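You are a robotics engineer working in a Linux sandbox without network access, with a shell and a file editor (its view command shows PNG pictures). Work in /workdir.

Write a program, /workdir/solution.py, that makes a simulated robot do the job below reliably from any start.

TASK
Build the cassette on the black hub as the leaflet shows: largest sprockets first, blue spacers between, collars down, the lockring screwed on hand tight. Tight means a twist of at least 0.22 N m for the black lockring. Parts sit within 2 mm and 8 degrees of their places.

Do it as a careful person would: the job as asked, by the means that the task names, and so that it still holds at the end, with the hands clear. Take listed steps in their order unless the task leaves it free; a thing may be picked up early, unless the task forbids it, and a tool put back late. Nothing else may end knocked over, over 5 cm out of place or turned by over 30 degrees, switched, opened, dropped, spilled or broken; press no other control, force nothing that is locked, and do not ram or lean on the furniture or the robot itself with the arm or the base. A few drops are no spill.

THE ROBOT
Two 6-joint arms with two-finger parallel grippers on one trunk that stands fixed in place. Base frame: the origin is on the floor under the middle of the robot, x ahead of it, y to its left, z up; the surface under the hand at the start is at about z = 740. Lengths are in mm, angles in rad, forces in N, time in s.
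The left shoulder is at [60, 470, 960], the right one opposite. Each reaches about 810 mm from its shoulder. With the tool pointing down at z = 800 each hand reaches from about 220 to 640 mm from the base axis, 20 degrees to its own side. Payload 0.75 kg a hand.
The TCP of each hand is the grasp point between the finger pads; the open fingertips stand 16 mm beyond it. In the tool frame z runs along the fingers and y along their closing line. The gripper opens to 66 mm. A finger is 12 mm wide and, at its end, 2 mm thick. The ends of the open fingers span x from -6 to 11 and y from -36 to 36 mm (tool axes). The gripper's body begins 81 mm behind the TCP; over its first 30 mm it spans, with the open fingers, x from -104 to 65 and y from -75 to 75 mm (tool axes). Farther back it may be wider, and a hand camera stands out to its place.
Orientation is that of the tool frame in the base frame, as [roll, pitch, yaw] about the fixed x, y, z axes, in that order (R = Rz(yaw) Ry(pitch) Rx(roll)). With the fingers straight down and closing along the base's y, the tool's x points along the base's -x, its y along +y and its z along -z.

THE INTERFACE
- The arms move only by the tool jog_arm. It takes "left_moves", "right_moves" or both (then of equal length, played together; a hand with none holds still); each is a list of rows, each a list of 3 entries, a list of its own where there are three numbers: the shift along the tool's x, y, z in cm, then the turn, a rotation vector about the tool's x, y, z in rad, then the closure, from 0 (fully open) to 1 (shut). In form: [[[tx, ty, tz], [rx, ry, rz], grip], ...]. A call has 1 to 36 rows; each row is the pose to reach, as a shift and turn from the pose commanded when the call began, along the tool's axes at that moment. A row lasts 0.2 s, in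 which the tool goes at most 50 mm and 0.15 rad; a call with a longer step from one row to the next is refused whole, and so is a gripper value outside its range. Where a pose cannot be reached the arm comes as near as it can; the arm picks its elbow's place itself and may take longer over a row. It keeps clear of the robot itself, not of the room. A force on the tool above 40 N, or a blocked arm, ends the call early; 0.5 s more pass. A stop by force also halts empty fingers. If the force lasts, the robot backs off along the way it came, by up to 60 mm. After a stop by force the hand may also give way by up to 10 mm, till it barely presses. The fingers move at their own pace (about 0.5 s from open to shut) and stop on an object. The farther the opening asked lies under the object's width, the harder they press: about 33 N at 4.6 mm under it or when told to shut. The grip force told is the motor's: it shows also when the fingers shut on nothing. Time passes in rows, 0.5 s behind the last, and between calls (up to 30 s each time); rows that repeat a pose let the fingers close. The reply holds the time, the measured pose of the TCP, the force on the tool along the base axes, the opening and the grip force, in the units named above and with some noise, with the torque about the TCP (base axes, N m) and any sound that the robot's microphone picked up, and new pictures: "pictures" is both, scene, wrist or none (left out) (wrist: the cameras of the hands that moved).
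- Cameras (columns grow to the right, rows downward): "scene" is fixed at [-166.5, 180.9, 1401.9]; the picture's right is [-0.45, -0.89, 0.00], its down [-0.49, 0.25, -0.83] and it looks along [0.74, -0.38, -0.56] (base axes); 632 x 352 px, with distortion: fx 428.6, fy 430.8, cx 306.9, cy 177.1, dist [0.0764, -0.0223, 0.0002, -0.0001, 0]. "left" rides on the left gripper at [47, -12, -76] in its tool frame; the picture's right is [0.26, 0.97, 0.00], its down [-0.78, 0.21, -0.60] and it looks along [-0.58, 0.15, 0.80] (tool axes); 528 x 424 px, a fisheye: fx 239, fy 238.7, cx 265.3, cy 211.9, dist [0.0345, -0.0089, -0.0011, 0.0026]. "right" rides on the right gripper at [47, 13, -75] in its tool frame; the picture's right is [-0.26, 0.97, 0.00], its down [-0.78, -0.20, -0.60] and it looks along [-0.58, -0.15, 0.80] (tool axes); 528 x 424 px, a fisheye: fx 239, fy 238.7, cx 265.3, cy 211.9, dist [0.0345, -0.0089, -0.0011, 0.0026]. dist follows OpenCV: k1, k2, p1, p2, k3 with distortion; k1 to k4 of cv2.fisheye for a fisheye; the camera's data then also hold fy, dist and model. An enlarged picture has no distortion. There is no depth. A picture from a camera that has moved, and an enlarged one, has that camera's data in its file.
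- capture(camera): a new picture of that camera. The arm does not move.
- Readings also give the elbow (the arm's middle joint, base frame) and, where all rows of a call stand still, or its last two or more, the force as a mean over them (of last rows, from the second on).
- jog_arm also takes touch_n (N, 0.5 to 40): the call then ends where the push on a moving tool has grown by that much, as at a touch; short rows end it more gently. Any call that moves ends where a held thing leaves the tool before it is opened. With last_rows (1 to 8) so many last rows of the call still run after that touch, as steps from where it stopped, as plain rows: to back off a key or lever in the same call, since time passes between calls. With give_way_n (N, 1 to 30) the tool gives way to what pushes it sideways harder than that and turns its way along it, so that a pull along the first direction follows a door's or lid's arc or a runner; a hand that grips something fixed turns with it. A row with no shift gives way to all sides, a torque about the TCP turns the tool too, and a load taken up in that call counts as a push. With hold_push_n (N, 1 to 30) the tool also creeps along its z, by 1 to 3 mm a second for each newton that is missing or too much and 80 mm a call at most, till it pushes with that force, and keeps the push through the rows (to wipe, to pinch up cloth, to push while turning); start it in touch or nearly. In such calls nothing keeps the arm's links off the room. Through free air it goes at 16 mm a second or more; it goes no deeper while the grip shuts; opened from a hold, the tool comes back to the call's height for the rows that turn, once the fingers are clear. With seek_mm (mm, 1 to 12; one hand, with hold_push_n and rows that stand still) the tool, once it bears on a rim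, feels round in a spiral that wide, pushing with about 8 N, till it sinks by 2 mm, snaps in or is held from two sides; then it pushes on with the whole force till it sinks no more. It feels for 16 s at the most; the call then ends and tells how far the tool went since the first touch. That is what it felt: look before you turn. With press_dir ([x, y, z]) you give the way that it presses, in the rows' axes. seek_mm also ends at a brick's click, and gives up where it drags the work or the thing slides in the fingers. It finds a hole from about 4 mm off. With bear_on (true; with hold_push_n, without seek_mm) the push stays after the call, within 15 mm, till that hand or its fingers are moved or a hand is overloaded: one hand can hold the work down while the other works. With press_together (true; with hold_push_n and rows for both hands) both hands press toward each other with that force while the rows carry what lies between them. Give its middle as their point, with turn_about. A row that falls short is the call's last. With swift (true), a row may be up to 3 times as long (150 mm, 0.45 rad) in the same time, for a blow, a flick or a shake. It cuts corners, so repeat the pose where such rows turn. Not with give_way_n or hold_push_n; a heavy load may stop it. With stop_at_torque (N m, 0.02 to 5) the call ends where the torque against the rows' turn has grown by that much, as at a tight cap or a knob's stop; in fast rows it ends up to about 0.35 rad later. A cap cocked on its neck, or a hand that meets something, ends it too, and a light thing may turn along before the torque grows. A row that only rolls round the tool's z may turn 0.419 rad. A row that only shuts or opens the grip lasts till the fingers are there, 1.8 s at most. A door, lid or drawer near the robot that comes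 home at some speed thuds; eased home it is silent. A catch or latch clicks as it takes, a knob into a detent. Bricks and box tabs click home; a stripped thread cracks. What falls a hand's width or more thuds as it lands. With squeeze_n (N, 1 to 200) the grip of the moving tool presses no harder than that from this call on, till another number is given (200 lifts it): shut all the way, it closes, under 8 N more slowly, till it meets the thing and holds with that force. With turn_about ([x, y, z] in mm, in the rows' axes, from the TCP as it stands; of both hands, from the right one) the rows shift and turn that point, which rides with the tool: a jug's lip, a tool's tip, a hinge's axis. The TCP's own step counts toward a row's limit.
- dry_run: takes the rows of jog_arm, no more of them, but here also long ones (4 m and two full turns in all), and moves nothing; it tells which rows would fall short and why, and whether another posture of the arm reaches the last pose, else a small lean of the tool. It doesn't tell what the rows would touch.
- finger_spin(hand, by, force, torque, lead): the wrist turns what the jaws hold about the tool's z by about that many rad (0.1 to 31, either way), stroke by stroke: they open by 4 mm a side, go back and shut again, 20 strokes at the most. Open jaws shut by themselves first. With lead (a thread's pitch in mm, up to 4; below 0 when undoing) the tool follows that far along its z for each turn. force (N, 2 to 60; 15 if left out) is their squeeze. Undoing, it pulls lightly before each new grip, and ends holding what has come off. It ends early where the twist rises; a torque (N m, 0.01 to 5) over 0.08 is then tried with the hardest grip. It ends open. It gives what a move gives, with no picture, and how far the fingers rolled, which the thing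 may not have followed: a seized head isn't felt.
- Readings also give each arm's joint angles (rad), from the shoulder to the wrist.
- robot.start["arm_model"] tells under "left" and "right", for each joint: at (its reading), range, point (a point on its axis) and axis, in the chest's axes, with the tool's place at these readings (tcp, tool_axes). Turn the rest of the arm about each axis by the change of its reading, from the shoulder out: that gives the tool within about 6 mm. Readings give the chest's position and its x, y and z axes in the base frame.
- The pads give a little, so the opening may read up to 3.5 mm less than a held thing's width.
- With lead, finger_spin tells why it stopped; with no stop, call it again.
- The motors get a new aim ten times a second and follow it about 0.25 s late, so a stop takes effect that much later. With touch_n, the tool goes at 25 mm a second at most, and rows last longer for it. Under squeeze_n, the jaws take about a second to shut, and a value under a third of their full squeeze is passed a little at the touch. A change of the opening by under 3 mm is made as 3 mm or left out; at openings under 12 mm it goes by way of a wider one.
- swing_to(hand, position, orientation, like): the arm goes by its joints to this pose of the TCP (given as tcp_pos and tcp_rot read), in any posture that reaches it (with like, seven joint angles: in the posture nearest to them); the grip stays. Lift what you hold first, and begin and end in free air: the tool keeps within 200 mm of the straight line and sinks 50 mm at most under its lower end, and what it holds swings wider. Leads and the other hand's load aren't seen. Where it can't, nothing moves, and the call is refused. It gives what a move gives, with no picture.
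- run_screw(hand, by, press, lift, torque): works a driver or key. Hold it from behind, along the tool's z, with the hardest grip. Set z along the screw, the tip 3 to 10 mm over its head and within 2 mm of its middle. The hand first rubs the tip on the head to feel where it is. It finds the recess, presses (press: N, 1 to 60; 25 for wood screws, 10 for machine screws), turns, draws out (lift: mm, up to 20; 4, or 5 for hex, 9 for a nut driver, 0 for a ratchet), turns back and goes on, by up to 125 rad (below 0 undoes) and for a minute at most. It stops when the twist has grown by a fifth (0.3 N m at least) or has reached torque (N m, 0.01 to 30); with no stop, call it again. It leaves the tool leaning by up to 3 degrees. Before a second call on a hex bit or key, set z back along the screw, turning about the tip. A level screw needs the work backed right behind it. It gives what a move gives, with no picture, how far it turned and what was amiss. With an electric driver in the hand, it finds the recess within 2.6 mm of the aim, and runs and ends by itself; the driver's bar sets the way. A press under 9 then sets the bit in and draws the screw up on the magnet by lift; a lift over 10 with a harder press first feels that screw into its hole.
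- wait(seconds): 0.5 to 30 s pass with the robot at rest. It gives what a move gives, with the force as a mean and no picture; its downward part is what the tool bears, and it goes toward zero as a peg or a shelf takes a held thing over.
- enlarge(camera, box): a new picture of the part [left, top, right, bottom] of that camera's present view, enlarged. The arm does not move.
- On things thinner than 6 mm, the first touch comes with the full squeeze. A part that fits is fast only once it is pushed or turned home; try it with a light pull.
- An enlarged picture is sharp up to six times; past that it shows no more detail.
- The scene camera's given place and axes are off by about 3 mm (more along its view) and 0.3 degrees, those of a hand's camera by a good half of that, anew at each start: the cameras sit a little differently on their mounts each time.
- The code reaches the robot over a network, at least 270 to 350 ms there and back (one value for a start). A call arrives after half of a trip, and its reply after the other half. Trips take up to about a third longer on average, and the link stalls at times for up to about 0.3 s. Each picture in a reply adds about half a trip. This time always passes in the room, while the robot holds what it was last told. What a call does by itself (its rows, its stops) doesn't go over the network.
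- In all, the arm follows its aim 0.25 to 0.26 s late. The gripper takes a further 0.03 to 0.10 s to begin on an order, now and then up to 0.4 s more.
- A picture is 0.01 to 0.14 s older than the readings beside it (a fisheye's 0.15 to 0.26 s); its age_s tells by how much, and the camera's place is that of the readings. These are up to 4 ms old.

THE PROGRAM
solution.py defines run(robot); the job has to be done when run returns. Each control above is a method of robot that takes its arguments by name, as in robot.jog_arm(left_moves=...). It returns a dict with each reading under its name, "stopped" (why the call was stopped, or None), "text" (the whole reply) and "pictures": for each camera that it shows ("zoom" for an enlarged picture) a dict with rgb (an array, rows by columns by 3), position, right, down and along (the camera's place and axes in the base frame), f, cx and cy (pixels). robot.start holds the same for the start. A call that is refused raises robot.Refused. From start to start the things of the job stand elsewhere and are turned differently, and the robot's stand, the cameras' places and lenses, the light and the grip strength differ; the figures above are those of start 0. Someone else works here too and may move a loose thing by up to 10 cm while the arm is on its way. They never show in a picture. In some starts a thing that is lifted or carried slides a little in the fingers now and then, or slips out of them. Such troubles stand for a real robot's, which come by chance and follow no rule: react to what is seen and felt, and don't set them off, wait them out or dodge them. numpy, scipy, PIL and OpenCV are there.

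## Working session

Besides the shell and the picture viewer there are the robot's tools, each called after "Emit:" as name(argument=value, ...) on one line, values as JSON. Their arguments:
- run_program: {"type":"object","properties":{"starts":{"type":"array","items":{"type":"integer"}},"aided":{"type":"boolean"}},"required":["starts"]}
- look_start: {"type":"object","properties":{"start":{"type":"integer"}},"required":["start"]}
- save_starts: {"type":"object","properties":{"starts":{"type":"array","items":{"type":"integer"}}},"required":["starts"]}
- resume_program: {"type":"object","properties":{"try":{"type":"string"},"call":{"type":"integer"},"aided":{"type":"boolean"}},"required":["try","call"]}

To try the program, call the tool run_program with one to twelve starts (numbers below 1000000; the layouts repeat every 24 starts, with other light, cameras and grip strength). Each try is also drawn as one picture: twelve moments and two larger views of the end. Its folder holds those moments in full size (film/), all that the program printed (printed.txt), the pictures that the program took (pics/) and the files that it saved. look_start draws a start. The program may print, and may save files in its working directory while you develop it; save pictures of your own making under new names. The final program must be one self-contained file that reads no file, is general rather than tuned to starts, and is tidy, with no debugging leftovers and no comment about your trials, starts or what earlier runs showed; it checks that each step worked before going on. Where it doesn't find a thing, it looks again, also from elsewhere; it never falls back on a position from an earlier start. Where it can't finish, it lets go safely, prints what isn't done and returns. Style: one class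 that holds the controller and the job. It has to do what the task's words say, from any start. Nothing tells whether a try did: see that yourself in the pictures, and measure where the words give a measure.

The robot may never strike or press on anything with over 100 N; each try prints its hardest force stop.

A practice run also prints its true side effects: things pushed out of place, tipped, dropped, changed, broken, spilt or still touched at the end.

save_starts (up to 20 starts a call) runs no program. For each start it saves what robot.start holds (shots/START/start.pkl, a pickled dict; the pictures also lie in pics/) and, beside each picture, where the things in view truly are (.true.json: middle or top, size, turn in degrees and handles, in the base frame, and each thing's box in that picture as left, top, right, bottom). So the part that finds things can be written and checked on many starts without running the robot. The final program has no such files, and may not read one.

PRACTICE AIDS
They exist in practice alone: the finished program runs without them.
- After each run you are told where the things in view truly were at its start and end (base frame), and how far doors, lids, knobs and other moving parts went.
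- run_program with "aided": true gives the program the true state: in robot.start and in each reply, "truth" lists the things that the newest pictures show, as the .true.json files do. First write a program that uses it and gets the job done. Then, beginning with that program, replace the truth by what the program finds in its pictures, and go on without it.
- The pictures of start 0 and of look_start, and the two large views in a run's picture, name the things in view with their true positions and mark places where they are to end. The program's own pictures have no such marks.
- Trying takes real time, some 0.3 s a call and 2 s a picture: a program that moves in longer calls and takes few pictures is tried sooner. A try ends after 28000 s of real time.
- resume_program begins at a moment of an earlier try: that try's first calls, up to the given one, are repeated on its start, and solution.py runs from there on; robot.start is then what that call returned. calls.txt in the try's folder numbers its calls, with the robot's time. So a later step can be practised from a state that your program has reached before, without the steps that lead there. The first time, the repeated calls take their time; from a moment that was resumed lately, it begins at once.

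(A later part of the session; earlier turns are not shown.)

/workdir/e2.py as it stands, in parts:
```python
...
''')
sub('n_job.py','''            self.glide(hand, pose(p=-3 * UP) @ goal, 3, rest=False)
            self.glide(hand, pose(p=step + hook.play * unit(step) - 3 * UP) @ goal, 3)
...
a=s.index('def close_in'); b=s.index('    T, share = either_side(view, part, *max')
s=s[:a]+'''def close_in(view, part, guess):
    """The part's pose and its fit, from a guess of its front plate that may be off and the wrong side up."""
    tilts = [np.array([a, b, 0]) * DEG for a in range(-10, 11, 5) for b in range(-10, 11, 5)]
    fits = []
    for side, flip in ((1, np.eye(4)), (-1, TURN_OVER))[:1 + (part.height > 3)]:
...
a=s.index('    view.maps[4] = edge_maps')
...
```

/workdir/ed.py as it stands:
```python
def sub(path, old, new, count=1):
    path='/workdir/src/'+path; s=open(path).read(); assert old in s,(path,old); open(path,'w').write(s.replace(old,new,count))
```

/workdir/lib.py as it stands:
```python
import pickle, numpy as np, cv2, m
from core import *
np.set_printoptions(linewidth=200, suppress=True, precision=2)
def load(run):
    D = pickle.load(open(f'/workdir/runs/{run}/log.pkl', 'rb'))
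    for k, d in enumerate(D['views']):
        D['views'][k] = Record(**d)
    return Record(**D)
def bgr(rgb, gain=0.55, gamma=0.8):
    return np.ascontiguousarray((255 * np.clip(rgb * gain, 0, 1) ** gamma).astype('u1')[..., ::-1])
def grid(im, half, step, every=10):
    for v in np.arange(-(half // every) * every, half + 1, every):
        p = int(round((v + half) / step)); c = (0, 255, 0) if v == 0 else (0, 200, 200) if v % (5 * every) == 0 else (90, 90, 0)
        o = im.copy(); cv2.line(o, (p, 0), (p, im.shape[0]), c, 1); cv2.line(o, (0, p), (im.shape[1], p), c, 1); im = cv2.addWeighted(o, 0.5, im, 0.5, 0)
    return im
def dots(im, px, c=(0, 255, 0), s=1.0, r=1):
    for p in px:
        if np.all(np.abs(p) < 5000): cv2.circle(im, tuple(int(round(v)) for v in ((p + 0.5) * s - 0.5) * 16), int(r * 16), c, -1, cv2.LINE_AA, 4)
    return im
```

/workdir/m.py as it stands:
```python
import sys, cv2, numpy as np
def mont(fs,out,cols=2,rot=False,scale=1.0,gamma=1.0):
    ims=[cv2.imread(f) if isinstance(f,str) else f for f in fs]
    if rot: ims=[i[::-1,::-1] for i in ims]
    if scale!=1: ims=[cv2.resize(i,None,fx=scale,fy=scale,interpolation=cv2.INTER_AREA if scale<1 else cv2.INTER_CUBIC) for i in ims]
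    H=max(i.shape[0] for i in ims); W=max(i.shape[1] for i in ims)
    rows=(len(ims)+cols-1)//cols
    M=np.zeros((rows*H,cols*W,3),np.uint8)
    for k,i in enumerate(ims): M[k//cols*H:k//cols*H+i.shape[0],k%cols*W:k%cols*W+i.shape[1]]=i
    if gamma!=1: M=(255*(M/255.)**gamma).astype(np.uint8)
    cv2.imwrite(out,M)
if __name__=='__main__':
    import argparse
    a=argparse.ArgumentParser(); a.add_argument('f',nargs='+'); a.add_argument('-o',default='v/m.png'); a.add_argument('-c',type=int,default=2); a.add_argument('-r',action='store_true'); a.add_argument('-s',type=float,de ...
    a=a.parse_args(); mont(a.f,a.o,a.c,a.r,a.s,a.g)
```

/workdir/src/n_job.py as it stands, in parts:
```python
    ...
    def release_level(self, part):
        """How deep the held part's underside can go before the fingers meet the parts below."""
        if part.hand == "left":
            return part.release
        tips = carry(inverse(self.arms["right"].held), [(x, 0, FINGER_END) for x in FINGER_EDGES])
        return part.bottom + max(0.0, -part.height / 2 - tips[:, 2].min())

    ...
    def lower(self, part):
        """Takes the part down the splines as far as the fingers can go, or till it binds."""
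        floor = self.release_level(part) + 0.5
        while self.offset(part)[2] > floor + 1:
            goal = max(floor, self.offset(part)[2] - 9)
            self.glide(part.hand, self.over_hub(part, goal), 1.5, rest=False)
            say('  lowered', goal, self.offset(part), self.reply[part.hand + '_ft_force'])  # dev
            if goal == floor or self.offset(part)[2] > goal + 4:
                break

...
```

```bash
cd /workdir && python3 - <<'EOF'
from ed import sub
sub('n_job.py','''        floor = self.release_level(part) + 0.5
''','''        floor = self.release_level(part) + (2.0 if part.hand == "left" else 0.5)  # the left hand tends to sink on
''')
EOF
python3 build.py; python3 build.py src/z_dev.py; for s in 124 126 133; do python3 dv.py 048_start$s | cut -c1-200 | grep -A14 TROUBLE | head -40; echo; done
```

```text
TROUBLE stopped in row 1 (right hand): the held thing left the tool; the commanded pose is now the measured one
 ring [-0.94 -0.09 3.77] [0. 0. 1.] 0.69
 stroke 0 False [0. 0.06] -0.7 18.4
 stroke 1 False [0. 0.04] 0.1 18.7
 stroke 2 False [ 0. -0.01] 0.5 18.2
 ring [-0.85 -0.1 2.77] [0. 0. 1.] 0.69
 stroke 3 False [0. 0.04] -0.8 17.4
 stroke 4 False [0. 0.03] 0.0 17.5
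 stroke 5 False [0. 0.03] -0.7 18.2
 ring [-0.99 0.08 1.75] [0. 0.01 1. ] 0.72
 stroke 6 False [0. 0.05] -0.1 17.2
 stroke 7 False [0. 0.03] -0.4 18.0
 stroke 8 False [0. 0.02] 0.9 17.8
 ring [-1.11 -0.28 0.54] [0. 0. 1.] 0.68
 stroke 9 False [0. 0.29] 0.0 18.9

TROUBLE stopped in row 4 (left hand): the force on the tool passed its limit at 49 N (the readings are from after the stop); the commanded pose is now the measured one
 seat [-0.32 -0.14 0.03] [ 0.19 0.1 -0.29] 0.39 hub [ 0.22 -0.25 -0.31] 0.71
## done 19-tooth sprocket call 208 t 470.5 real 469
 grasp right rim True 0.0 1.0 0.81 0.73 84.99
 close [0.38 0.6 0.24] [0.01 0.02 0. ] 0.57
 take right rim True 0.0 1.0 0.81 0.73
 gripped 40.5 33.4 [ 0.12 -0.57 0.38] [-0.2, 0.8, 0.4]
 seat [-0.58 -0.35 1.77] [-0.59 1.03 0. ] 0.33 hub [-0.42 0.59 -0.48] 0.67
## done third spacer call 235 t 516.2 real 529
 grasp left face True 0.0 1.0 0.67 0.34 38.97
 close [ 0.08 -0.32 -0.51] [-0.08 -0.02 2.38] 0.55
 take left face True 0.0 1.0 0.6 0.34
 gripped 0.5 33.3 [-0.08 -0.54 -0.46] [-0.6, 0.4, -0.4]
 wide 0.52
 seat [-0.35 -0.13 -0.06] [0.04 0. 0.22] 0.44 hub [ 0.08 -0.17 -0.38] 0.67
--
TROUBLE stopped in row 4 (right hand): the held thing left the tool; the commanded pose is now the measured one
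 ring [-1.08 -0.63 3.82] [ 0. -0. 1.] 0.68
 stroke 0 False [0. 0.01] 0.4 19.0
 stroke 1 False [0. 0.04] 0.2 19.1
 stroke 2 False [0. 0.06] 0.4 19.3
 ring [-0.97 -0.96 2.46] [0. 0. 1.] 0.68
 stroke 3 False [0. 0.08] 0.3 18.9
 stroke 4 False [0. 0.09] -0.7 19.4
 stroke 5 False [0. 0.07] -0.9 19.0
 ring [-0.92 -0.71 1.79] [ 0. -0. 1.] 0.67
 stroke 6 False [0. 0.03] 0.4 19.4
 stroke 7 False [ 0. -0.01] 1.6 19.7
 stroke 8 False [0. 0.02] 1.0 18.5
 ring [-0.92 -0.76 0.53] [0. 0. 1.] 0.67
 stroke 9 False [0. 0.32] -0.3 19.0

TROUBLE the first spacer left the fingers
(6)  spot [ 373.16 -232.4 745. ] [ 361.42 -241.05 744.55] [-0.03 -0.05 1. ] 0.42
 confirm [ 362.06 -241.31 741.93] [-0. -0. 1.] 0.58
 grasp right rim True 2.5 0.5 0.84 0.74 43.32
 close [-0.73 -1.27 -0.05] [ 0.01 0.1 -0. ] 0.69
 take right rim True 2.5 0.5 0.84 0.74
 gripped 40.5 32.9 [-0.29 -0.02 -2.94] [-0.6, -2.5, 12.7]
 seat [0.92 0.17 2.11] [-0.28 -0.52 0. ] 0.34 hub [-0.06 0.61 -0.17] 0.76
## done first spacer call 142 t 312.0 real 288
 grasp left face True 0.0 1.0 0.75 0.31 36.09
 close [-1.21 -2.77 1.38] [ -0.14 0.08 122.35] 0.62
 take left face True 0.0 1.0 0.76 0.31
 gripped 0.7 32.7 [ 0.29 0.2 -1.24] [-4.8, 7.1, 1.3]
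 wide 0.61
 seat [0.11 0.16 0.25] [-0.03 0.08 0.16] 0.43 hub [ 0.4 -0.66 -0.42] 0.7
--
TROUBLE the 13-tooth sprocket left the fingers
(6)  spot [ 439.91 -312.43 745. ] [ 419.57 -285.7 745.75] [-0.16 -0.04 0.99] 0.68
 confirm [ 420.02 -285.35 746.43] [-0.17 -0.04 0.99] 0.72
 grasp right rim True 0.0 1.0 0.44 0.75 50.2
 close [ 1.13 -0.43 0.16] [ 0.02 0.26 -0.02] 0.77
 take right rim True 0.0 1.0 0.42 0.75
 gripped 53.6 32.6 [ 0.19 -0.13 -1.12] [-3.4, -2.9, 0.0]
 wide 0.76
 seat [0.09 0.03 0.04] [0.12 0.02 0.04] 0.51 hub [-0.11 0.82 -0.13] 0.71
## done 13-tooth sprocket call 414 t 908.1 real 1003
 grasp right rim True 0.0 1.0 0.79 0.76 88.22
 close [-0.19 -0.61 0.75] [ 0.02 -0.02 0.04] 0.67
 take right rim True 0.0 1.0 0.8 0.76
 gripped 46.0 32.6 [ 0.53 -0.16 -0.11] [1.1, -0.8, -0.1]
 wide 0.72
```

Emit:
run_program(starts=[135,136,137,138,140,141,142,143,144,145,146,147])

```text
start 135: the program ran to its end; ended at 1110 s after 504 calls; force stops 1, the hardest at 40 N; side effects: none; picture: runs/049_start135/film.png
truly, at the start (base frame, mm): sprocket cluster middle [510.0, 33.0, 812.0], turned 112.0 degrees; blue spacer middle [314.0, -264.0, 763.0], turned -55.0 degrees; twenty-one-tooth sprocket middle [478.0, 108.0, 794.0], turned 21.0 degrees; blue spacer middle [411.0, -403.0, 763.0], turned -55.0 degrees; nineteen-tooth sprocket middle [522.0, -4.0, 790.0], turned 21.0 degrees; blue spacer middle [431.0, -285.0, 763.0], turned -55.0 degrees; seventeen-tooth sprocket middle [464.0, 145.0, 786.0], turned 21.0 degrees; fifteen-tooth sprocket middle [494.0, 71.0, 782.0], turned 18.0 degrees; thirteen-tooth sprocket middle [382.0, -215.0, 764.0], turned -55.0 degrees; eleven-tooth sprocket middle [362.0, -333.0, 764.0], turned -55.0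 degrees; black lockring middle [480.0, -355.0, 757.0], turned -55.0 degrees; tall red riser middle [460.0, 690.0, 750.0], turned -90.0 degrees; black freehub body middle [500.0, 615.0, 760.0], turned -90.0 degrees; white arm cup middle [465.0, 777.0, 750.0], turned -90.0 degrees; new ratchet ring middle [470.0, 550.0, 744.0], turned -90.0 degrees; short silver riser middle [580.0, 690.0, 745.0], turned -90.0 degrees
truly, at the end (base frame, mm): sprocket cluster middle [510.0, -105.0, 868.0], turned -90.0 degrees; blue spacer middle [510.0, -105.0, 875.0], turned -170.0 degrees; twenty-one-tooth sprocket middle [510.0, -105.0, 877.0], turned -50.0 degrees; blue spacer middle [510.0, -105.0, 883.0], turned -130.0 degrees; nineteen-tooth sprocket middle [510.0, -105.0, 881.0], turned -50.0 degrees; blue spacer middle [510.0, -105.0, 879.0], turned -119.0 degrees; seventeen-tooth sprocket middle [510.0, -105.0, 886.0], turned -50.0 degrees; fifteen-tooth sprocket middle [510.0, -105.0, 889.0], turned -90.0 degrees; thirteen-tooth sprocket middle [510.0, -105.0, 893.0], turned -130.0 degrees; eleven-tooth sprocket middle [510.0, -105.0, 897.0], turned 70.0 degrees; black lockring middle [510.0, -105.0, 899.0], turned -118.0 degrees; peg board middle [396.0, -310.0, 752.0], turned -54.0 degrees; new ratchet ring middle [470.0, 550.0, 744.0], turned -90.0 degrees; black freehub body middle [500.0, 615.0, 760.0], turned -90.0 degrees; ratchet spring middle [540.0, 550.0, 743.0], turned -90.0 degrees
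Trouble: stopped in row 7 (right hand): the force on the tool passed its limit at 40 N (the readings are from after the stop); the commanded pose is now the measured one
The cassette is built and its lockring is tight.

start 136: the program ran to its end; ended at 1109 s after 518 calls; force stops 0; side effects: none; picture: runs/049_start136/film.png
truly, at the start (base frame, mm): sprocket cluster middle [420.0, 59.0, 812.0], turned 82.0 degrees; blue spacer middle [570.0, -240.0, 763.0], turned -114.0 degrees; twenty-one-tooth sprocket middle [430.0, 139.0, 794.0], turned -8.0 degrees; blue spacer middle [500.0, -395.0, 763.0], turned -114.0 degrees; nineteen-tooth sprocket middle [413.0, 20.0, 790.0], turned -8.0 degrees; blue spacer middle [612.0, -351.0, 763.0], turned -114.0 degrees; seventeen-tooth sprocket middle [436.0, 179.0, 786.0], turned -8.0 degrees; fifteen-tooth sprocket middle [426.0, 100.0, 782.0], turned -98.0 degrees; thirteen-tooth sprocket middle [646.0, -274.0, 764.0], turned -114.0 degrees; eleven-tooth sprocket middle [535.0, -317.0, 764.0], turned -114.0 degrees; black lockring middle [577.0, -429.0, 757.0], turned -114.0 degrees; sprocket holder middle [426.0, 99.0, 759.0], turned -98.0 degrees; peg board middle [573.0, -334.0, 752.0], turned -114.0 degrees
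truly, at the end (base frame, mm): sprocket cluster middle [510.0, -105.0, 868.0], turned -50.0 degrees; twenty-one-tooth sprocket middle [510.0, -105.0, 877.0], turned -50.0 degrees; blue spacer middle [510.0, -106.0, 883.0], turned -150.0 degrees; nineteen-tooth sprocket middle [510.0, -105.0, 881.0], turned -90.0 degrees; blue spacer middle [510.0, -105.0, 879.0], turned -99.0 degrees; seventeen-tooth sprocket middle [510.0, -105.0, 885.0], turned -91.0 degrees; fifteen-tooth sprocket middle [510.0, -105.0, 888.0], turned -51.0 degrees; thirteen-tooth sprocket middle [510.0, -105.0, 892.0], turned -91.0 degrees; eleven-tooth sprocket middle [510.0, -105.0, 897.0], turned -132.0 degrees; black lockring middle [510.0, -105.0, 899.0], turned 68.0 degrees; peg board middle [573.0, -334.0, 752.0], turned -114.0 degrees
Trouble: the 17-tooth sprocket left the fingers
The cassette is built and its lockring is tight.

start 137: the program ran to its end; ended at 1111 s after 493 calls; force stops 0; side effects: none; picture: runs/049_start137/film.png
truly, at the start (base frame, mm): sprocket cluster middle [442.0, 43.0, 812.0], turned 77.0 degrees; blue spacer middle [344.0, -193.0, 763.0], turned -54.0 degrees; twenty-one-tooth sprocket middle [459.0, 122.0, 794.0], turned -13.0 degrees; blue spacer middle [444.0, -331.0, 763.0], turned -54.0 degrees; nineteen-tooth sprocket middle [432.0, 5.0, 790.0], turned -13.0 degrees; blue spacer middle [462.0, -213.0, 763.0], turned -54.0 degrees; seventeen-tooth sprocket middle [468.0, 161.0, 786.0], turned -13.0 degrees; fifteen-tooth sprocket middle [452.0, 83.0, 782.0], turned -103.0 degrees; thirteen-tooth sprocket middle [413.0, -144.0, 764.0], turned -54.0 degrees; eleven-tooth sprocket middle [394.0, -262.0, 764.0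], turned -54.0 degrees; black lockring middle [512.0, -282.0, 757.0], turned -54.0 degrees; sprocket holder middle [452.0, 83.0, 759.0], turned -103.0 degrees; peg board middle [428.0, -237.0, 752.0], turned -54.0 degrees; yellow scrap tray middle [620.0, 290.0, 755.0], turned -90.0 degrees
truly, at the end (base frame, mm): sprocket cluster middle [510.0, -105.0, 868.0], turned -50.0 degrees; blue spacer middle [510.0, -105.0, 875.0], turned 40.0 degrees; twenty-one-tooth sprocket middle [510.0, -105.0, 877.0], turned -51.0 degrees; blue spacer middle [510.0, -105.0, 883.0], turned 56.0 degrees; nineteen-tooth sprocket middle [510.0, -105.0, 881.0], turned -91.0 degrees; blue spacer middle [510.0, -105.0, 879.0], turned -120.0 degrees; seventeen-tooth sprocket middle [510.0, -105.0, 885.0], turned -51.0 degrees; fifteen-tooth sprocket middle [510.0, -105.0, 888.0], turned -91.0 degrees; thirteen-tooth sprocket middle [510.0, -105.0, 893.0], turned -11.0 degrees; eleven-tooth sprocket middle [510.0, -105.0, 897.0], turned 70.0 degrees; black lockring middle [510.0, -105.0, 899.0], turned -144.0 degrees; peg board middle [428.0, -237.0, 752.0], turned -54.0 degrees
The cassette is built and its lockring is tight.

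start 138: the program ran to its end; ended at 1035 s after 442 calls; force stops 0; side effects: none; picture: runs/049_start138/film.png
truly, at the start (base frame, mm): sprocket cluster middle [524.0, 53.0, 812.0], turned 98.0 degrees; blue spacer middle [334.0, -151.0, 763.0], turned -76.0 degrees; twenty-one-tooth sprocket middle [511.0, 133.0, 794.0], turned 8.0 degrees; blue spacer middle [374.0, -317.0, 763.0], turned -76.0 degrees; nineteen-tooth sprocket middle [528.0, 14.0, 790.0], turned 8.0 degrees; blue spacer middle [435.0, -214.0, 763.0], turned -76.0 degrees; seventeen-tooth sprocket middle [506.0, 173.0, 786.0], turned 8.0 degrees; fifteen-tooth sprocket middle [518.0, 94.0, 782.0], turned -82.0 degrees; thirteen-tooth sprocket middle [415.0, -132.0, 764.0], turned -76.0 degrees; eleven-tooth sprocket middle [354.0, -234.0, 764.0], turned -76.0 degrees; black lockring middle [455.0, -297.0, 757.0], turned -76.0 degrees; sprocket holder middle [518.0, 94.0, 759.0], turned -82.0 degrees; peg board middle [394.0, -224.0, 752.0], turned -76.0 degrees; yellow scrap tray middle [620.0, 290.0, 755.0], turned -90.0 degrees
truly, at the end (base frame, mm): sprocket cluster middle [510.0, -105.0, 868.0], turned -90.0 degrees; blue spacer middle [510.0, -105.0, 875.0], turned -1.0 degrees; twenty-one-tooth sprocket middle [510.0, -106.0, 877.0], turned -90.0 degrees; nineteen-tooth sprocket middle [510.0, -105.0, 881.0], turned -90.0 degrees; blue spacer middle [510.0, -105.0, 879.0], turned -140.0 degrees; seventeen-tooth sprocket middle [510.0, -105.0, 885.0], turned -90.0 degrees; fifteen-tooth sprocket middle [510.0, -105.0, 888.0], turned -90.0 degrees; thirteen-tooth sprocket middle [510.0, -105.0, 893.0], turned -90.0 degrees; eleven-tooth sprocket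 middle [510.0, -105.0, 897.0], turned 30.0 degrees; black lockring middle [510.0, -105.0, 899.0], turned -127.0 degrees; peg board middle [394.0, -225.0, 752.0], turned -76.0 degrees
The cassette is built and its lockring is tight.

start 140: the program ran to its end; ended at 1096 s after 718 calls; force stops 0; side effects: none; picture: runs/049_start140/film.png
truly, at the start (base frame, mm): sprocket cluster middle [463.0, 80.0, 812.0], turned 106.0 degrees; blue spacer middle [520.0, -237.0, 763.0], turned -94.0 degrees; twenty-one-tooth sprocket middle [439.0, 158.0, 794.0], turned 16.0 degrees; blue spacer middle [509.0, -407.0, 763.0], turned -94.0 degrees; nineteen-tooth sprocket middle [472.0, 42.0, 790.0], turned 16.0 degrees; blue spacer middle [598.0, -328.0, 763.0], turned -94.0 degrees; seventeen-tooth sprocket middle [429.0, 197.0, 786.0], turned 16.0 degrees; fifteen-tooth sprocket middle [452.0, 120.0, 782.0], turned -74.0 degrees; thirteen-tooth sprocket middle [604.0, -243.0, 764.0], turned -94.0 degrees; eleven-tooth sprocket middle [514.0, -322.0, 764.0], turned -94.0 degrees; black lockring middle [592.0, -413.0, 757.0], turned -94.0 degrees; sprocket holder middle [452.0, 120.0, 759.0], turned -74.0 degrees; peg board middle [556.0, -325.0, 752.0], turned -94.0 degrees
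truly, at the end (base frame, mm): sprocket cluster middle [510.0, -105.0, 868.0], turned -90.0 degrees; blue spacer middle [510.0, -105.0, 875.0], turned -100.0 degrees; twenty-one-tooth sprocket middle [510.0, -105.0, 877.0], turned -49.0 degrees; blue spacer middle [515.0, -287.0, 761.0], turned -103.0 degrees; nineteen-tooth sprocket middle [510.0, -105.0, 881.0], turned -90.0 degrees; blue spacer middle [510.0, -105.0, 879.0], turned -99.0 degrees; seventeen-tooth sprocket middle [429.0, 196.0, 786.0], turned 16.0 degrees; fifteen-tooth sprocket middle [451.0, 119.0, 782.0], turned 12.0 degrees; thirteen-tooth sprocket middle [604.0, -243.0, 764.0], turned -94.0 degrees; eleven-tooth sprocket middle [514.0, -322.0, 764.0], turned -94.0 degrees; black lockring middle [592.0, -413.0, 757.0], turned -94.0 degrees; new ratchet ring middle [470.0, 550.0, 744.0], turned -90.0 degrees; black freehub body middle [500.0, 615.0, 760.0], turned -90.0 degrees; peg board middle [556.0, -325.0, 752.0], turned -94.0 degrees; ratchet spring middle [540.0, 550.0, 743.0], turned -90.0 degrees
Trouble: the third spacer left the fingers
Not done, because the third spacer is nowhere to be seen. Still to fit: third spacer, 17-tooth sprocket, 15-tooth sprocket, 13-tooth sprocket, 11-tooth sprocket, lockring

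start 141: the program ran to its end; ended at 1084 s after 525 calls; force stops 0; side effects: none; picture: runs/049_start141/film.png
truly, at the start (base frame, mm): sprocket cluster middle [465.0, 49.0, 812.0], turned 108.0 degrees; blue spacer middle [408.0, -244.0, 763.0], turned -100.0 degrees; twenty-one-tooth sprocket middle [438.0, 125.0, 794.0], turned 18.0 degrees; blue spacer middle [379.0, -411.0, 763.0], turned -100.0 degrees; nineteen-tooth sprocket middle [476.0, 11.0, 790.0], turned 18.0 degrees; blue spacer middle [476.0, -341.0, 763.0], turned -100.0 degrees; seventeen-tooth sprocket middle [426.0, 163.0, 786.0], turned 18.0 degrees; fifteen-tooth sprocket middle [452.0, 88.0, 782.0], turned -72.0 degrees; thirteen-tooth sprocket middle [491.0, -258.0, 764.0], turned -100.0 degrees; eleven-tooth sprocket middle [393.0, -327.0, 764.0], turned -100.0 degrees; sprocket holder middle [452.0, 88.0, 759.0], turned -72.0 degrees; peg board middle [435.0, -334.0, 752.0], turned -100.0 degrees
truly, at the end (base frame, mm): sprocket cluster middle [510.0, -105.0, 868.0], turned -90.0 degrees; blue spacer middle [510.0, -105.0, 875.0], turned 180.0 degrees; twenty-one-tooth sprocket middle [510.0, -105.0, 877.0], turned -50.0 degrees; blue spacer middle [510.0, -105.0, 883.0], turned 41.0 degrees; nineteen-tooth sprocket middle [510.0, -105.0, 881.0], turned -90.0 degrees; blue spacer middle [510.0, -105.0, 879.0], turned 0.0 degrees; seventeen-tooth sprocket middle [510.0, -105.0, 885.0], turned -90.0 degrees; fifteen-tooth sprocket middle [510.0, -105.0, 888.0], turned -90.0 degrees; thirteen-tooth sprocket middle [510.0, -105.0, 893.0], turned -130.0 degrees; eleven-tooth sprocket middle [510.0, -105.0, 897.0], turned 30.0 degrees; black lockring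 middle [510.0, -105.0, 899.0], turned 62.0 degrees; peg board middle [434.0, -335.0, 752.0], turned -100.0 degrees; new ratchet ring middle [470.0, 550.0, 744.0], turned -90.0 degrees; black freehub body middle [500.0, 615.0, 760.0], turned -90.0 degrees; ratchet spring middle [540.0, 550.0, 743.0], turned -90.0 degrees
Trouble: the fingers missed the lockring
The cassette is built and its lockring is tight.

start 142: the program ran to its end; ended at 1036 s after 489 calls; force stops 0; side effects: none; picture: runs/049_start142/film.png
truly, at the start (base frame, mm): sprocket cluster middle [446.0, 18.0, 812.0], turned 104.0 degrees; blue spacer middle [458.0, -300.0, 763.0], turned -61.0 degrees; twenty-one-tooth sprocket middle [424.0, 96.0, 794.0], turned 14.0 degrees; nineteen-tooth sprocket middle [454.0, -20.0, 790.0], turned 14.0 degrees; blue spacer middle [573.0, -335.0, 763.0], turned -61.0 degrees; seventeen-tooth sprocket middle [415.0, 135.0, 786.0], turned 14.0 degrees; fifteen-tooth sprocket middle [436.0, 59.0, 782.0], turned -76.0 degrees; thirteen-tooth sprocket middle [532.0, -260.0, 764.0], turned -61.0 degrees; eleven-tooth sprocket middle [499.0, -375.0, 764.0], turned -61.0 degrees; black lockring middle [613.0, -410.0, 757.0], turned -61.0 degrees; sprocket holder middle [436.0, 58.0, 759.0], turned -76.0 degrees; peg board middle [536.0, -355.0, 752.0], turned -61.0 degrees
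truly, at the end (base frame, mm): sprocket cluster middle [510.0, -105.0, 868.0], turned -50.0 degrees; blue spacer middle [510.0, -105.0, 875.0], turned -120.0 degrees; twenty-one-tooth sprocket middle [510.0, -105.0, 877.0], turned -51.0 degrees; blue spacer middle [510.0, -105.0, 883.0], turned 19.0 degrees; nineteen-tooth sprocket middle [510.0, -105.0, 881.0], turned -50.0 degrees; blue spacer middle [510.0, -105.0, 879.0], turned 0.0 degrees; seventeen-tooth sprocket middle [510.0, -105.0, 886.0], turned -50.0 degrees; fifteen-tooth sprocket middle [510.0, -105.0, 889.0], turned -90.0 degrees; thirteen-tooth sprocket middle [510.0, -105.0, 893.0], turned -50.0 degrees; eleven-tooth sprocket middle [510.0, -105.0, 897.0], turned 30.0 degrees; black lockring middle [510.0, -105.0, 899.0], turned -42.0 degrees; peg board middle [536.0, -355.0, 752.0], turned -61.0 degrees
The cassette is built and its lockring is tight.

start 143: the program ran to its end; ended at 1062 s after 533 calls; force stops 0; side effects: none; picture: runs/049_start143/film.png
truly, at the start (base frame, mm): sprocket cluster middle [471.0, 53.0, 812.0], turned 100.0 degrees; blue spacer middle [518.0, -268.0, 763.0], turned -127.0 degrees; twenty-one-tooth sprocket middle [454.0, 132.0, 794.0], turned 10.0 degrees; blue spacer middle [414.0, -403.0, 763.0], turned -127.0 degrees; nineteen-tooth sprocket middle [476.0, 14.0, 790.0], turned 10.0 degrees; blue spacer middle [533.0, -387.0, 763.0], turned -127.0 degrees; seventeen-tooth sprocket middle [448.0, 172.0, 786.0], turned 10.0 degrees; fifteen-tooth sprocket middle [463.0, 94.0, 782.0], turned -80.0 degrees; thirteen-tooth sprocket middle [585.0, -319.0, 764.0], turned -127.0 degrees; eleven-tooth sprocket middle [466.0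, -336.0, 764.0], turned -127.0 degrees; black lockring middle [481.0, -454.0, 757.0], turned -127.0 degrees; sprocket holder middle [464.0, 93.0, 759.0], turned -80.0 degrees
truly, at the end (base frame, mm): sprocket cluster middle [510.0, -105.0, 868.0], turned -90.0 degrees; blue spacer middle [511.0, -105.0, 875.0], turned -130.0 degrees; twenty-one-tooth sprocket middle [510.0, -105.0, 877.0], turned -90.0 degrees; blue spacer middle [510.0, -105.0, 883.0], turned 2.0 degrees; nineteen-tooth sprocket middle [510.0, -105.0, 881.0], turned -90.0 degrees; blue spacer middle [510.0, -105.0, 879.0], turned -139.0 degrees; seventeen-tooth sprocket middle [510.0, -105.0, 885.0], turned -90.0 degrees; fifteen-tooth sprocket middle [510.0, -105.0, 888.0], turned -90.0 degrees; thirteen-tooth sprocket middle [510.0, -105.0, 893.0], turned -90.0 degrees; eleven-tooth sprocket middle [510.0, -105.0, 897.0], turned -170.0 degrees; black lockring middle [510.0, -105.0, 899.0], turned -142.0 degrees; peg board middle [499.0, -361.0, 752.0], turned -127.0 degrees
The cassette is built and its lockring is tight.

start 144: the program ran to its end; ended at 1210 s after 554 calls; force stops 0; side effects: none; picture: runs/049_start144/film.png
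truly, at the start (base frame, mm): sprocket cluster middle [429.0, 17.0, 812.0], turned 105.0 degrees; blue spacer middle [427.0, -197.0, 763.0], turned -98.0 degrees; twenty-one-tooth sprocket middle [405.0, 94.0, 794.0], turned 15.0 degrees; blue spacer middle [404.0, -365.0, 763.0], turned -98.0 degrees; nineteen-tooth sprocket middle [437.0, -21.0, 790.0], turned 15.0 degrees; blue spacer middle [499.0, -292.0, 763.0], turned -98.0 degrees; seventeen-tooth sprocket middle [396.0, 133.0, 786.0], turned 15.0 degrees; fifteen-tooth sprocket middle [418.0, 57.0, 782.0], turned -75.0 degrees; thirteen-tooth sprocket middle [510.0, -208.0, 764.0], turned -98.0 degrees; eleven-tooth sprocket middle [416.0, -281.0, 764.0], turned -98.0 degrees; black lockring middle [488.0, -377.0, 757.0], turned -98.0 degrees; sprocket holder middle [418.0, 56.0, 759.0], turned -75.0 degrees; peg board middle [457.0, -287.0, 752.0], turned -98.0 degrees
truly, at the end (base frame, mm): sprocket cluster middle [510.0, -105.0, 868.0], turned -130.0 degrees; blue spacer middle [510.0, -105.0, 875.0], turned -140.0 degrees; twenty-one-tooth sprocket middle [510.0, -105.0, 877.0], turned -90.0 degrees; blue spacer middle [510.0, -105.0, 883.0], turned -170.0 degrees; nineteen-tooth sprocket middle [510.0, -105.0, 881.0], turned -50.0 degrees; blue spacer middle [510.0, -105.0, 879.0], turned -109.0 degrees; seventeen-tooth sprocket middle [510.0, -105.0, 885.0], turned -50.0 degrees; fifteen-tooth sprocket middle [510.0, -105.0, 888.0], turned -50.0 degrees; thirteen-tooth sprocket middle [510.0, -106.0, 893.0], turned -130.0 degrees; eleven-tooth sprocket middle [510.0, -105.0, 897.0], turned -10.0 degrees; black lockring middle [510.0, -105.0, 899.0], turned 108.0 degrees; peg board middle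 [457.0, -286.0, 752.0], turned -98.0 degrees; new ratchet ring middle [470.0, 550.0, 744.0], turned -90.0 degrees
Trouble: the sprocket cluster left the fingers
Trouble: the 19-tooth sprocket left the fingers
The cassette is built and its lockring is tight.

start 145: the program ran to its end; ended at 1133 s after 529 calls; force stops 0; side effects: none; picture: runs/049_start145/film.png
truly, at the start (base frame, mm): sprocket cluster middle [441.0, 16.0, 812.0], turned 62.0 degrees; blue spacer middle [418.0, -252.0, 763.0], turned -86.0 degrees; twenty-one-tooth sprocket middle [477.0, 89.0, 794.0], turned -28.0 degrees; blue spacer middle [429.0, -421.0, 763.0], turned -86.0 degrees; nineteen-tooth sprocket middle [421.0, -17.0, 790.0], turned -28.0 degrees; blue spacer middle [507.0, -331.0, 763.0], turned -86.0 degrees; seventeen-tooth sprocket middle [497.0, 124.0, 786.0], turned -28.0 degrees; fifteen-tooth sprocket middle [461.0, 53.0, 782.0], turned -118.0 degrees; thirteen-tooth sprocket middle [501.0, -246.0, 764.0], turned -86.0 degrees; eleven-tooth sprocket middle [423.0, -337.0, 764.0], turned -86.0 degrees; black lockring middle [513.0, -416.0, 757.0], turned -86.0 degrees; peg board middle [465.0, -334.0, 752.0], turned -86.0 degrees; sprocket holder middle [460.0, 52.0, 759.0], turned -118.0 degrees; cassette leaflet middle [709.0, -112.0, 873.0], turned -81.0 degrees
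truly, at the end (base frame, mm): sprocket cluster middle [510.0, -105.0, 868.0], turned -90.0 degrees; blue spacer middle [510.0, -105.0, 875.0], turned -150.0 degrees; twenty-one-tooth sprocket middle [510.0, -105.0, 877.0], turned -50.0 degrees; blue spacer middle [510.0, -105.0, 883.0], turned -149.0 degrees; nineteen-tooth sprocket middle [510.0, -105.0, 881.0], turned -90.0 degrees; blue spacer middle [510.0, -105.0, 879.0], turned -110.0 degrees; seventeen-tooth sprocket middle [510.0, -105.0, 885.0], turned -51.0 degrees; fifteen-tooth sprocket middle [510.0, -105.0, 888.0], turned -91.0 degrees; thirteen-tooth sprocket middle [510.0, -105.0, 892.0], turned -91.0 degrees; eleven-tooth sprocket middle [510.0, -105.0, 897.0], turned -172.0 degrees; black lockring middle [510.0, -105.0, 899.0], turned 36.0 degrees; peg board middle [465.0, -334.0, 752.0], turned -86.0 degrees; new ratchet ring middle [470.0, 550.0, 744.0], turned -90.0 degrees; black freehub body middle [500.0, 615.0, 760.0], turned -90.0 degrees; ratchet spring middle [540.0, 550.0, 743.0], turned -90.0 degrees
The cassette is built and its lockring is tight.

start 146: the program ran to its end; ended at 1023 s after 468 calls; force stops 0; side effects: none; picture: runs/049_start146/film.png
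truly, at the start (base frame, mm): sprocket cluster middle [437.0, 36.0, 812.0], turned 103.0 degrees; blue spacer middle [495.0, -281.0, 763.0], turned -86.0 degrees; twenty-one-tooth sprocket middle [418.0, 115.0, 794.0], turned 13.0 degrees; blue spacer middle [507.0, -451.0, 763.0], turned -86.0 degrees; nineteen-tooth sprocket middle [444.0, -2.0, 790.0], turned 13.0 degrees; blue spacer middle [585.0, -361.0, 763.0], turned -86.0 degrees; seventeen-tooth sprocket middle [409.0, 154.0, 786.0], turned 13.0 degrees; fifteen-tooth sprocket middle [428.0, 77.0, 782.0], turned -77.0 degrees; thirteen-tooth sprocket middle [579.0, -276.0, 764.0], turned -86.0 degrees; eleven-tooth sprocket middle [501.0, -366.0, 764.0], turned -86.0 degrees; black lockring middle [590.0, -445.0, 757.0], turned -86.0 degrees; sprocket holder middle [428.0, 76.0, 759.0], turned -77.0 degrees; yellow scrap tray middle [620.0, 290.0, 755.0], turned -90.0 degrees
truly, at the end (base frame, mm): sprocket cluster middle [510.0, -105.0, 868.0], turned -50.0 degrees; blue spacer middle [510.0, -105.0, 875.0], turned -100.0 degrees; twenty-one-tooth sprocket middle [510.0, -105.0, 877.0], turned -49.0 degrees; blue spacer middle [510.0, -105.0, 883.0], turned -104.0 degrees; nineteen-tooth sprocket middle [510.0, -105.0, 881.0], turned -90.0 degrees; blue spacer middle [510.0, -105.0, 879.0], turned -99.0 degrees; seventeen-tooth sprocket middle [510.0, -105.0, 886.0], turned -49.0 degrees; fifteen-tooth sprocket middle [510.0, -105.0, 889.0], turned -90.0 degrees; thirteen-tooth sprocket middle [510.0, -105.0, 893.0], turned -90.0 degrees; eleven-tooth sprocket middle [510.0, -105.0, 897.0], turned -10.0 degrees; black lockring middle [510.0, -105.0, 899.0], turned -64.0 degrees; new ratchet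 ring middle [470.0, 550.0, 744.0], turned -90.0 degrees; peg board middle [542.0, -364.0, 752.0], turned -86.0 degrees; ratchet spring middle [540.0, 550.0, 743.0], turned -90.0 degrees
The cassette is built and its lockring is tight.

start 147: the program ran to its end; ended at 990 s after 458 calls; force stops 0; side effects: none; picture: runs/049_start147/film.png
truly, at the start (base frame, mm): sprocket cluster middle [522.0, 44.0, 812.0], turned 95.0 degrees; blue spacer middle [434.0, -287.0, 763.0], turned -61.0 degrees; twenty-one-tooth sprocket middle [513.0, 124.0, 794.0], turned 5.0 degrees; blue spacer middle [516.0, -435.0, 763.0], turned -61.0 degrees; nineteen-tooth sprocket middle [523.0, 5.0, 790.0], turned 5.0 degrees; blue spacer middle [548.0, -320.0, 763.0], turned -61.0 degrees; seventeen-tooth sprocket middle [510.0, 164.0, 786.0], turned 5.0 degrees; fifteen-tooth sprocket middle [518.0, 85.0, 782.0], turned -85.0 degrees; thirteen-tooth sprocket middle [507.0, -246.0, 764.0], turned -61.0 degrees; eleven-tooth sprocket middle [475.0, -361.0, 764.0], turned -61.0 degrees; black lockring middle [590.0, -394.0, 757.0], turned -61.0 degrees; sprocket holder middle [518.0, 84.0, 759.0], turned -85.0 degrees; yellow scrap tray middle [620.0, 290.0, 755.0], turned -90.0 degrees
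truly, at the end (base frame, mm): sprocket cluster middle [510.0, -105.0, 868.0], turned -90.0 degrees; blue spacer middle [510.0, -105.0, 875.0], turned 40.0 degrees; twenty-one-tooth sprocket middle [510.0, -105.0, 877.0], turned -90.0 degrees; blue spacer middle [510.0, -105.0, 883.0], turned 40.0 degrees; nineteen-tooth sprocket middle [510.0, -105.0, 881.0], turned -89.0 degrees; blue spacer middle [510.0, -105.0, 879.0], turned -1.0 degrees; seventeen-tooth sprocket middle [510.0, -105.0, 885.0], turned -91.0 degrees; fifteen-tooth sprocket middle [510.0, -105.0, 888.0], turned -91.0 degrees; thirteen-tooth sprocket middle [510.0, -105.0, 893.0], turned -90.0 degrees; eleven-tooth sprocket middle [513.0, -105.0, 900.0], turned 34.0 degrees; black lockring middle [510.0, -105.0, 902.0], turned 14.0 degrees; peg board middle [511.0, -341.0, 752.0], turned -61.0 degrees
Trouble: the 11-tooth sprocket is not on its seat
Not done, because the lockring is tight before it is down. Still to fit: lockring
```

```bash
cd /workdir; awk '/done 13-tooth/{f=1} f' runs/049_start147/dev.txt | cut -c1-200; echo; awk '/done 19-tooth/{f=1} f' runs/049_start140/dev.txt | cut -c1-160 | head -50
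```

```text
## done 13-tooth sprocket call 339 t 745.5 real 921
  grasp right rim True 0.0 1.0 0.82 0.77 89.9
  close [ 0.11 -1.19  0.15] [ 0.15 -0.02  0.16] 0.69
  take right rim True 0.0 1.0 0.82 0.77
    settled 2 0.69 -0.52
  gripped 46.2 32.7 [ 0.54 -0.23  0.38] [1.5, -0.4, 0.8]
    wide 0.72
  held [ 0.39 -0.94 -1.78] [-0.15 -0.01  0.11] 0.72 hub [-0.51  0.59 -0.21] 0.69
       off [ 0.3   0.41 10.45] [ 0.03 -0.15  0.15]
## brought 11-tooth sprocket call 353 t 778.6 real 952
    settled 1 0.59 3.17
  held [ 0.31 -0.1   0.64] [-0.03  0.01  0.05] 0.73 hub [-0.61  0.44  0.11] 0.7
       off [-0.83  1.09  3.78] [0.3  0.52 0.04]
    settled 5 0.3 3.7
  pressed [-0.52 -0.1  -3.81] [-11.5, -10.3, 5.6] 46.2
  held [-0.46  0.26  0.83] [-0.02 -0.33 -0.1 ] 0.64 hub [-0.37  0.64 -0.37] 0.71
       off [-0.66  0.1  -2.5 ] [ 0.1  -0.63 -0.03]
  seat [ 0.34 -0.45  1.89] [-0.93  0.6   1.65] 0.22 hub [-0.33  0.55  0.41] 0.65
  seat [-0.19 -0.63  1.47] [-1.48 -0.74  1.7 ] 0.19 hub [-0.88  0.33 -0.04] 0.57
  seat [ 0.13 -0.96  1.41] [ 3.29  0.37 -2.49] 0.31 hub [-1.1  -0.73 -0.68] 0.66
    settled 5 0.13 -0.69
  seat [ 0.72 -0.32  1.68] [ 0.53  1.75 -0.16] 0.33 hub [-0.25  0.46  0.36] 0.7
TROUBLE the 11-tooth sprocket is not on its seat
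  spot [ 508.4  -108.48  877.91] [ 508.01 -108.57  897.39] [-0.06 -0.05  1.  ] 0.46
  confirm [ 507.62 -109.62  899.05] [-0.05 -0.03  1.  ] 0.62
  seat [0.18 0.5  0.61] [ 0.84  1.36 -0.79] 0.14 hub [ 0.1  -0.07  0.33] 0.65
  seat [ 0.19 -1.11  0.61] [-0.98  1.15  1.13] 0.3 hub [ 0.17 -0.73 -0.78] 0.64
## done 11-tooth sprocket call 398 t 867.7 real 1076
  grasp right rim True 0.0 1.0 0.72 0.77 83.15
  close [ 0.65  1.47 -0.37] [-0.03 -0.1  -0.  ] 0.57
  take right rim True 0.0 1.0 0.71 0.77
    settled 4 0.12 0.28
  gripped 37.4 33.2 [-0.63 -0.68 -0.09] [7.3, 0.9, -0.2]
  held [0.24 0.89 0.37] [ 0.06 -0.31  0.  ] 0.55 hub [-0.27  0.39  0.01] 0.68
       off [ 0.19  0.58 29.55] [ 0.13 -0.27 -0.17]
## brought lockring call 413 t 898.9 real 1105
    settled 1 0.64 3.1
  held [-0.06  0.07  0.19] [ 0.01 -0.09 -0.  ] 0.56 hub [ 0.61  0.86 -1.11] 0.21
       off [-0.04 -0.8   2.1 ] [ 0.23 -0.18 -0.33]
    settled 7 0.34 1.34
  pressed [ 1.26 -0.2  -0.62] [-4.9, -3.2, 9.1] 37.4
  pressed [-0.07  1.08 -2.59] [0.2, -2.6, 8.4] 37.4
  held [-0.22 -0.28 -0.02] [ 0.5  -0.23  0.  ] 0.55 hub [-0.21  0.75 -0.17] 0.36
       off [-0.14  0.53 -2.43] [ 0.32 -0.3  -0.14]
  ring [-0.91 -1.33  4.41] [-0.01 -0.01  1.  ] 0.69
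    settled 2 1.35 -0.66
  stroke 0 False [0.   0.07] -0.3 18.9
    settled 0 1.0 -1.09
  stroke 1 False [0.  0.1] 0.3 19.1
    settled 0 0.67 -0.55
  stroke 2 False [0.   0.22] 0.4 18.5
  ring [-0.91 -1.1   3.73] [-0. -0.  1.] 0.69
    settled 1 0.61 -0.84
  stroke 3 True [0.   0.32 0.32 0.26 0.34 0.43] 0.5 33.2
  ring [-0.88 -0.54  3.92] [ 0. -0.  1.] 0.68
## end call 458 t 990.0 real 1226

## done 19-tooth sprocket call 204 t 460.5 real 515
  grasp right rim True 0.0 1.0 0.82 0.74 85.97
  close [-0.29 -0.62  0.13] [-0.07 -0.09  0.  ] 0.73
  take right rim True 0.0 1.0 0.82 0.74
    settled 2 0.74 -0.26
  gripped 40.6 21.5 [ 0.48 -0.15  0.1 ] [0.8, 0.0, 0.4]
call 215 jog_arm t 485.4 STOP stopped in row 9 (right hand): the held thing left the tool; the commanded pose is now the measured one [] [300.5, 420.2, 1079.0] 
  STOP right stopped in row 9 (right hand): the held thing left the tool; the commanded pose is now the measured one [-14.44   0.51  12.84   6.95 -10.43 -29.95]
TROUBLE the third spacer left the fingers
  spot [ 512.07 -353.84  745.  ] [ 513.13 -401.35  751.27] [-0.74 -0.07  0.67] 0.0
  spot [ 442.07 -353.84  745.  ] [ 479.7  -365.69  796.94] [-1.    0.08  0.06] 0.0
  spot [ 512.07 -423.84  745.  ] [ 511.44 -399.73  763.07] [0.2  0.44 0.88] 0.0
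  spot [ 512.07 -283.84  745.  ] [ 494.16 -303.82  744.8 ] [-1.    0.01  0.09] 0.0
  spot [ 582.07 -353.84  745.  ] [ 583.54 -326.81  771.05] [-0.98  0.05 -0.17] 0.0
  spot [ 442.07 -423.84  745.  ] [ 465.24 -408.76  778.97] [ 0.68 -0.49  0.54] 0.0
  spot [ 442.07 -283.84  745.  ] [ 477.11 -306.98  790.53] [ 0.78 -0.63  0.03] 0.0
  spot [ 582.07 -423.84  745.  ] [ 593.52 -427.03  759.28] [-0.68 -0.62  0.39] 0.0
  spot [ 582.07 -283.84  745.  ] [ 595.74 -322.3   752.92] [-0.99  0.01 -0.13] 0.0
  spot [ 540. -340.  745.] [ 542.27 -369.83  716.34] [-0.09  0.01  1.  ] 0.0
  spot [ 470. -340.  745.] [ 487.69 -358.49  772.62] [ 0.57 -0.15  0.81] 0.0
  spot [ 540. -410.  745.] [ 515.09 -401.66  751.44] [-0.98 -0.02  0.21] 0.0
  spot [ 470. -410.  745.] [ 499.2  -399.37  779.71] [-0.91  0.16  0.38] 0.0
  spot [ 540. -270.  745.] [ 572.3  -269.12  791.14] [-0.56 -0.83 -0.01] 0.0
  spot [ 470. -270.  745.] [ 492.51 -303.93  754.04] [-1.   -0.02  0.04] 0.0
  spot [ 400. -340.  745.] [ 415.01 -350.71  772.43] [ 0.75 -0.33  0.57] 0.0
  spot [ 400. -410.  745.] [ 423.78 -404.26  769.64] [0.07 0.07 1.  ] 0.0
  spot [ 400. -270.  745.] [ 412.   -269.83  773.24] [0.71 0.41 0.57] 0.0
  spot [ 512.07 -353.84  745.  ] [ 510.33 -394.25  763.8 ] [-0.9   0.43  0.03] 0.0
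  spot [ 442.07 -353.84  745.  ] [ 469.77 -382.48  778.44] [0.81 0.56 0.2 ] 0.0
  spot [ 512.07 -423.84  745.  ] [ 513.42 -399.14  759.05] [0.41 0.4  0.82] 0.0
  spot [ 512.07 -283.84  745.  ] [ 489.78 -281.53  766.49] [-0.99  0.1   0.03] 0.0
  spot [ 582.07 -353.84  745.  ] [ 589.79 -403.51  767.57] [-0.05 -0.06  1.  ] 0.0
  spot [ 442.07 -423.84  745.  ] [ 469.6  -402.32  786.79] [-0.06  0.76 -0.65] 0.0
  spot [ 442.07 -283.84  745.  ] [ 468.58 -296.47  793.34] [0.82 0.07 0.57] 0.0
  spot [ 582.07 -423.84  745.  ] [ 590.06 -401.81  763.58] [-0.65  0.76 -0.01] 0.0
  spot [ 582.07 -283.84  745.  ] [ 588.74 -315.35  765.31] [-0.89  0.41 -0.22] 0.0
  spot [ 540. -340.  745.] [ 515.7  -390.66  767.25] [0.35 0.8  0.48] 0.0
  spot [ 470. -340.  745.] [ 500.7  -338.12  783.36] [ 0.21 -0.16  0.97] 0.0
  spot [ 540. -410.  745.] [ 538.19 -437.07  725.48] [ 0.08 -0.07  0.99] 0.0
  spot [ 470. -410.  745.] [ 505.38 -393.37  758.67] [ 0.27 -0.06  0.96] 0.0
  spot [ 540. -270.  745.] [ 551.76 -268.8   790.82] [0.36 0.1  0.93] 0.0
  spot [ 470. -270.  745.] [ 479.67 -302.29  779.83] [-0.98 -0.21 -0.01] 0.0
  spot [ 400. -340.  745.] [ 416.52 -293.66  757.78] [0.83 0.1  0.54] 0.0
  spot [ 400. -410.  745.] [ 409.4  -377.59  762.24] [ 0.18 -0.07  0.98] 0.0
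  spot [ 400. -270.  745.] [ 404.73 -242.97  746.65] [ 0.87 -0.17  0.46] 0.0
  spot [ 570. -340.  745.] [ 600.28 -329.07  765.13] [-0.76 -0.09  0.64] 0.0
  spot [ 570. -410.  745.] [ 562.53 -428.14  763.55] [-0.08 -0.68  0.73] 0.0
  spot [ 570. -270.  745.] [ 593.84 -301.    793.05] [ 0.85 -0.41  0.32] 0.0
  spot [ 640. -340.  745.] [ 669.85 -356.86  771.56] [-0.17 -0.93  0.31] 0.0
  spot [ 640. -410.  745.] [ 620.75 -431.42  734.92] [ 0.26 -0.14  0.96] 0.0
```

```bash
cd /workdir && cat show.py; python3 - <<'EOF'
from lib import *
D=load('049_start140')
print([(v.call,getattr(v,'tag',None)) for v in D.views if 215<v.call<270])
D=load('049_start147')
print([(v.call,getattr(v,'tag',None)) for v in D.views if 339<v.call<460])
EOF
ls runs/049_start140/pics | sed -n 40,60p
```

```text
from lib import *
import sys
P={p.name:p for p in cassette_parts()}
def prep(v):
    if v.rgb.dtype==np.uint8: v.rgb=v.rgb.astype(np.float32)/v.balance
    c=getattr(v,'covers',[]); mask_fingers(v,[c for h in SIDE for c in finger_corners(v.tools[h],v.open[h])]); v.covers=c or []; return v
def outline_of(v,part,T):
    side=1 if (v.T[:3,3]-T[:3,3])@T[:3,2]>0 else -1
    return np.vstack(part_outlines(part.kind,part.teeth,side))
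def picture(v,size=440,label='',marks=True):
    prep(v); im=bgr(v.rgb,0.6,0.65); s=size/max(im.shape); im=cv2.resize(im,None,fx=s,fy=s,interpolation=cv2.INTER_AREA if s<1 else cv2.INTER_CUBIC)
    if marks and getattr(v,'fit',None) is not None and v.part:
        v.covers=[]
        dots(im,project(v,carry(v.fit,in_sight(v,outline_of(v,P[v.part],v.fit),v.fit)[:,0])),(0,255,0),s,0.7)
    if marks and getattr(v,'hub',None) is not None:
        dots(im,project(v,carry(v.hub,in_sight(v,np.vstack(hub_outlines()),v.hub)[:,0])),(255,255,0),s,0.5)
    cv2.putText(im,f'{label} {v.call} {v.hand} {getattr(v,"tag","")}',(4,14),0,0.5,(0,255,255)); return im
if __name__=='__main__':
    ims=[]; size=440; marks=True
    for a in sys.argv[1:]:
        if a.isdigit(): size=int(a); continue
        if a=='plain': marks=False; continue
        r,_,sel=a.partition(':'); D=load(r)
        V=[v for v in D.views if not sel or any(int(x.split('-')[0])<=v.call<=int(x.split('-')[-1]) if x[0].isdigit() else getattr(v,'tag','')==x for x in sel.split(','))]
        ims+=[picture(v,size,r[:3],marks) for v in V]
    print(len(ims)); m.mont(ims[-16:],'v/m.png',min(1800//size,len(ims)))
[(221, 'spot'), (222, 'spot'), (223, 'spot'), (224, 'spot'), (225, 'spot'), (226, 'spot'), (227, 'spot'), (228, 'spot'), (229, 'spot'), (231, 'spot'), (232, 'spot'), (233, 'spot'), (234, 'spot'), (235, 'spot'), (236, 'spot'), (237, 'spot'), (238, 'spot'), (239, 'spot'), (241, 'spot'), (242, 'spot'), (243, 'spot'), (244, 'spot'), (245, 'spot'), (246, 'spot'), (247, 'spot'), (248, 'spot'), (249, 'spot'), (251, 'spot'), (252, 'spot'), (253, 'spot'), (254, 'spot'), (255, 'spot'), (256, 'spot'), (257, 'spot'), (258, 'spot'), (259, 'spot'), (261, 'spot'), (262, 'spot'), (263, 'spot'), (264, 'spot'), (265, 'spot'), (266, 'spot'),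 (267, 'spot'), (268, 'spot'), (269, 'spot')]
[(343, 'close'), (353, 'held'), (357, 'held'), (364, 'held'), (367, 'seat'), (370, 'seat'), (373, 'seat'), (388, 'seat'), (392, 'spot'), (394, 'confirm'), (395, 'seat'), (398, 'seat'), (401, 'close'), (413, 'held'), (417, 'held'), (427, 'held'), (432, 'ring'), (447, 'ring'), (457, 'ring')]
099_zoom.png
104_zoom.json
104_zoom.png
119_zoom.json
119_zoom.png
126_zoom.json
126_zoom.png
129_zoom.json
129_zoom.png
134_zoom.json
134_zoom.png
140_zoom.json
140_zoom.png
154_zoom.json
154_zoom.png
164_zoom.json
164_zoom.png
170_zoom.json
170_zoom.png
180_zoom.json
180_zoom.png
```

```bash
cd /workdir && python3 - <<'EOF'
import m,cv2
ims=[]
for n in (224,235,244,255):
    im=cv2.imread(f'runs/049_start140/pics/{n}_zoom.png'); s=440/max(im.shape); ims.append(cv2.resize(im,None,fx=s,fy=s,interpolation=cv2.INTER_AREA))
m.mont(ims,'v/a.png',4)
EOF
python3 show.py 440 049_start147:357-398,432,457
```

```text
12[ WARN:0@0.010] global loadsave.cpp:275 findDecoder imread_('runs/049_start140/pics/224_zoom.png'): can't open/read file: check file path/integrity
Traceback (most recent call last):
  File "<stdin>", line 4, in <module>
AttributeError: 'NoneType' object has no attribute 'shape'
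```

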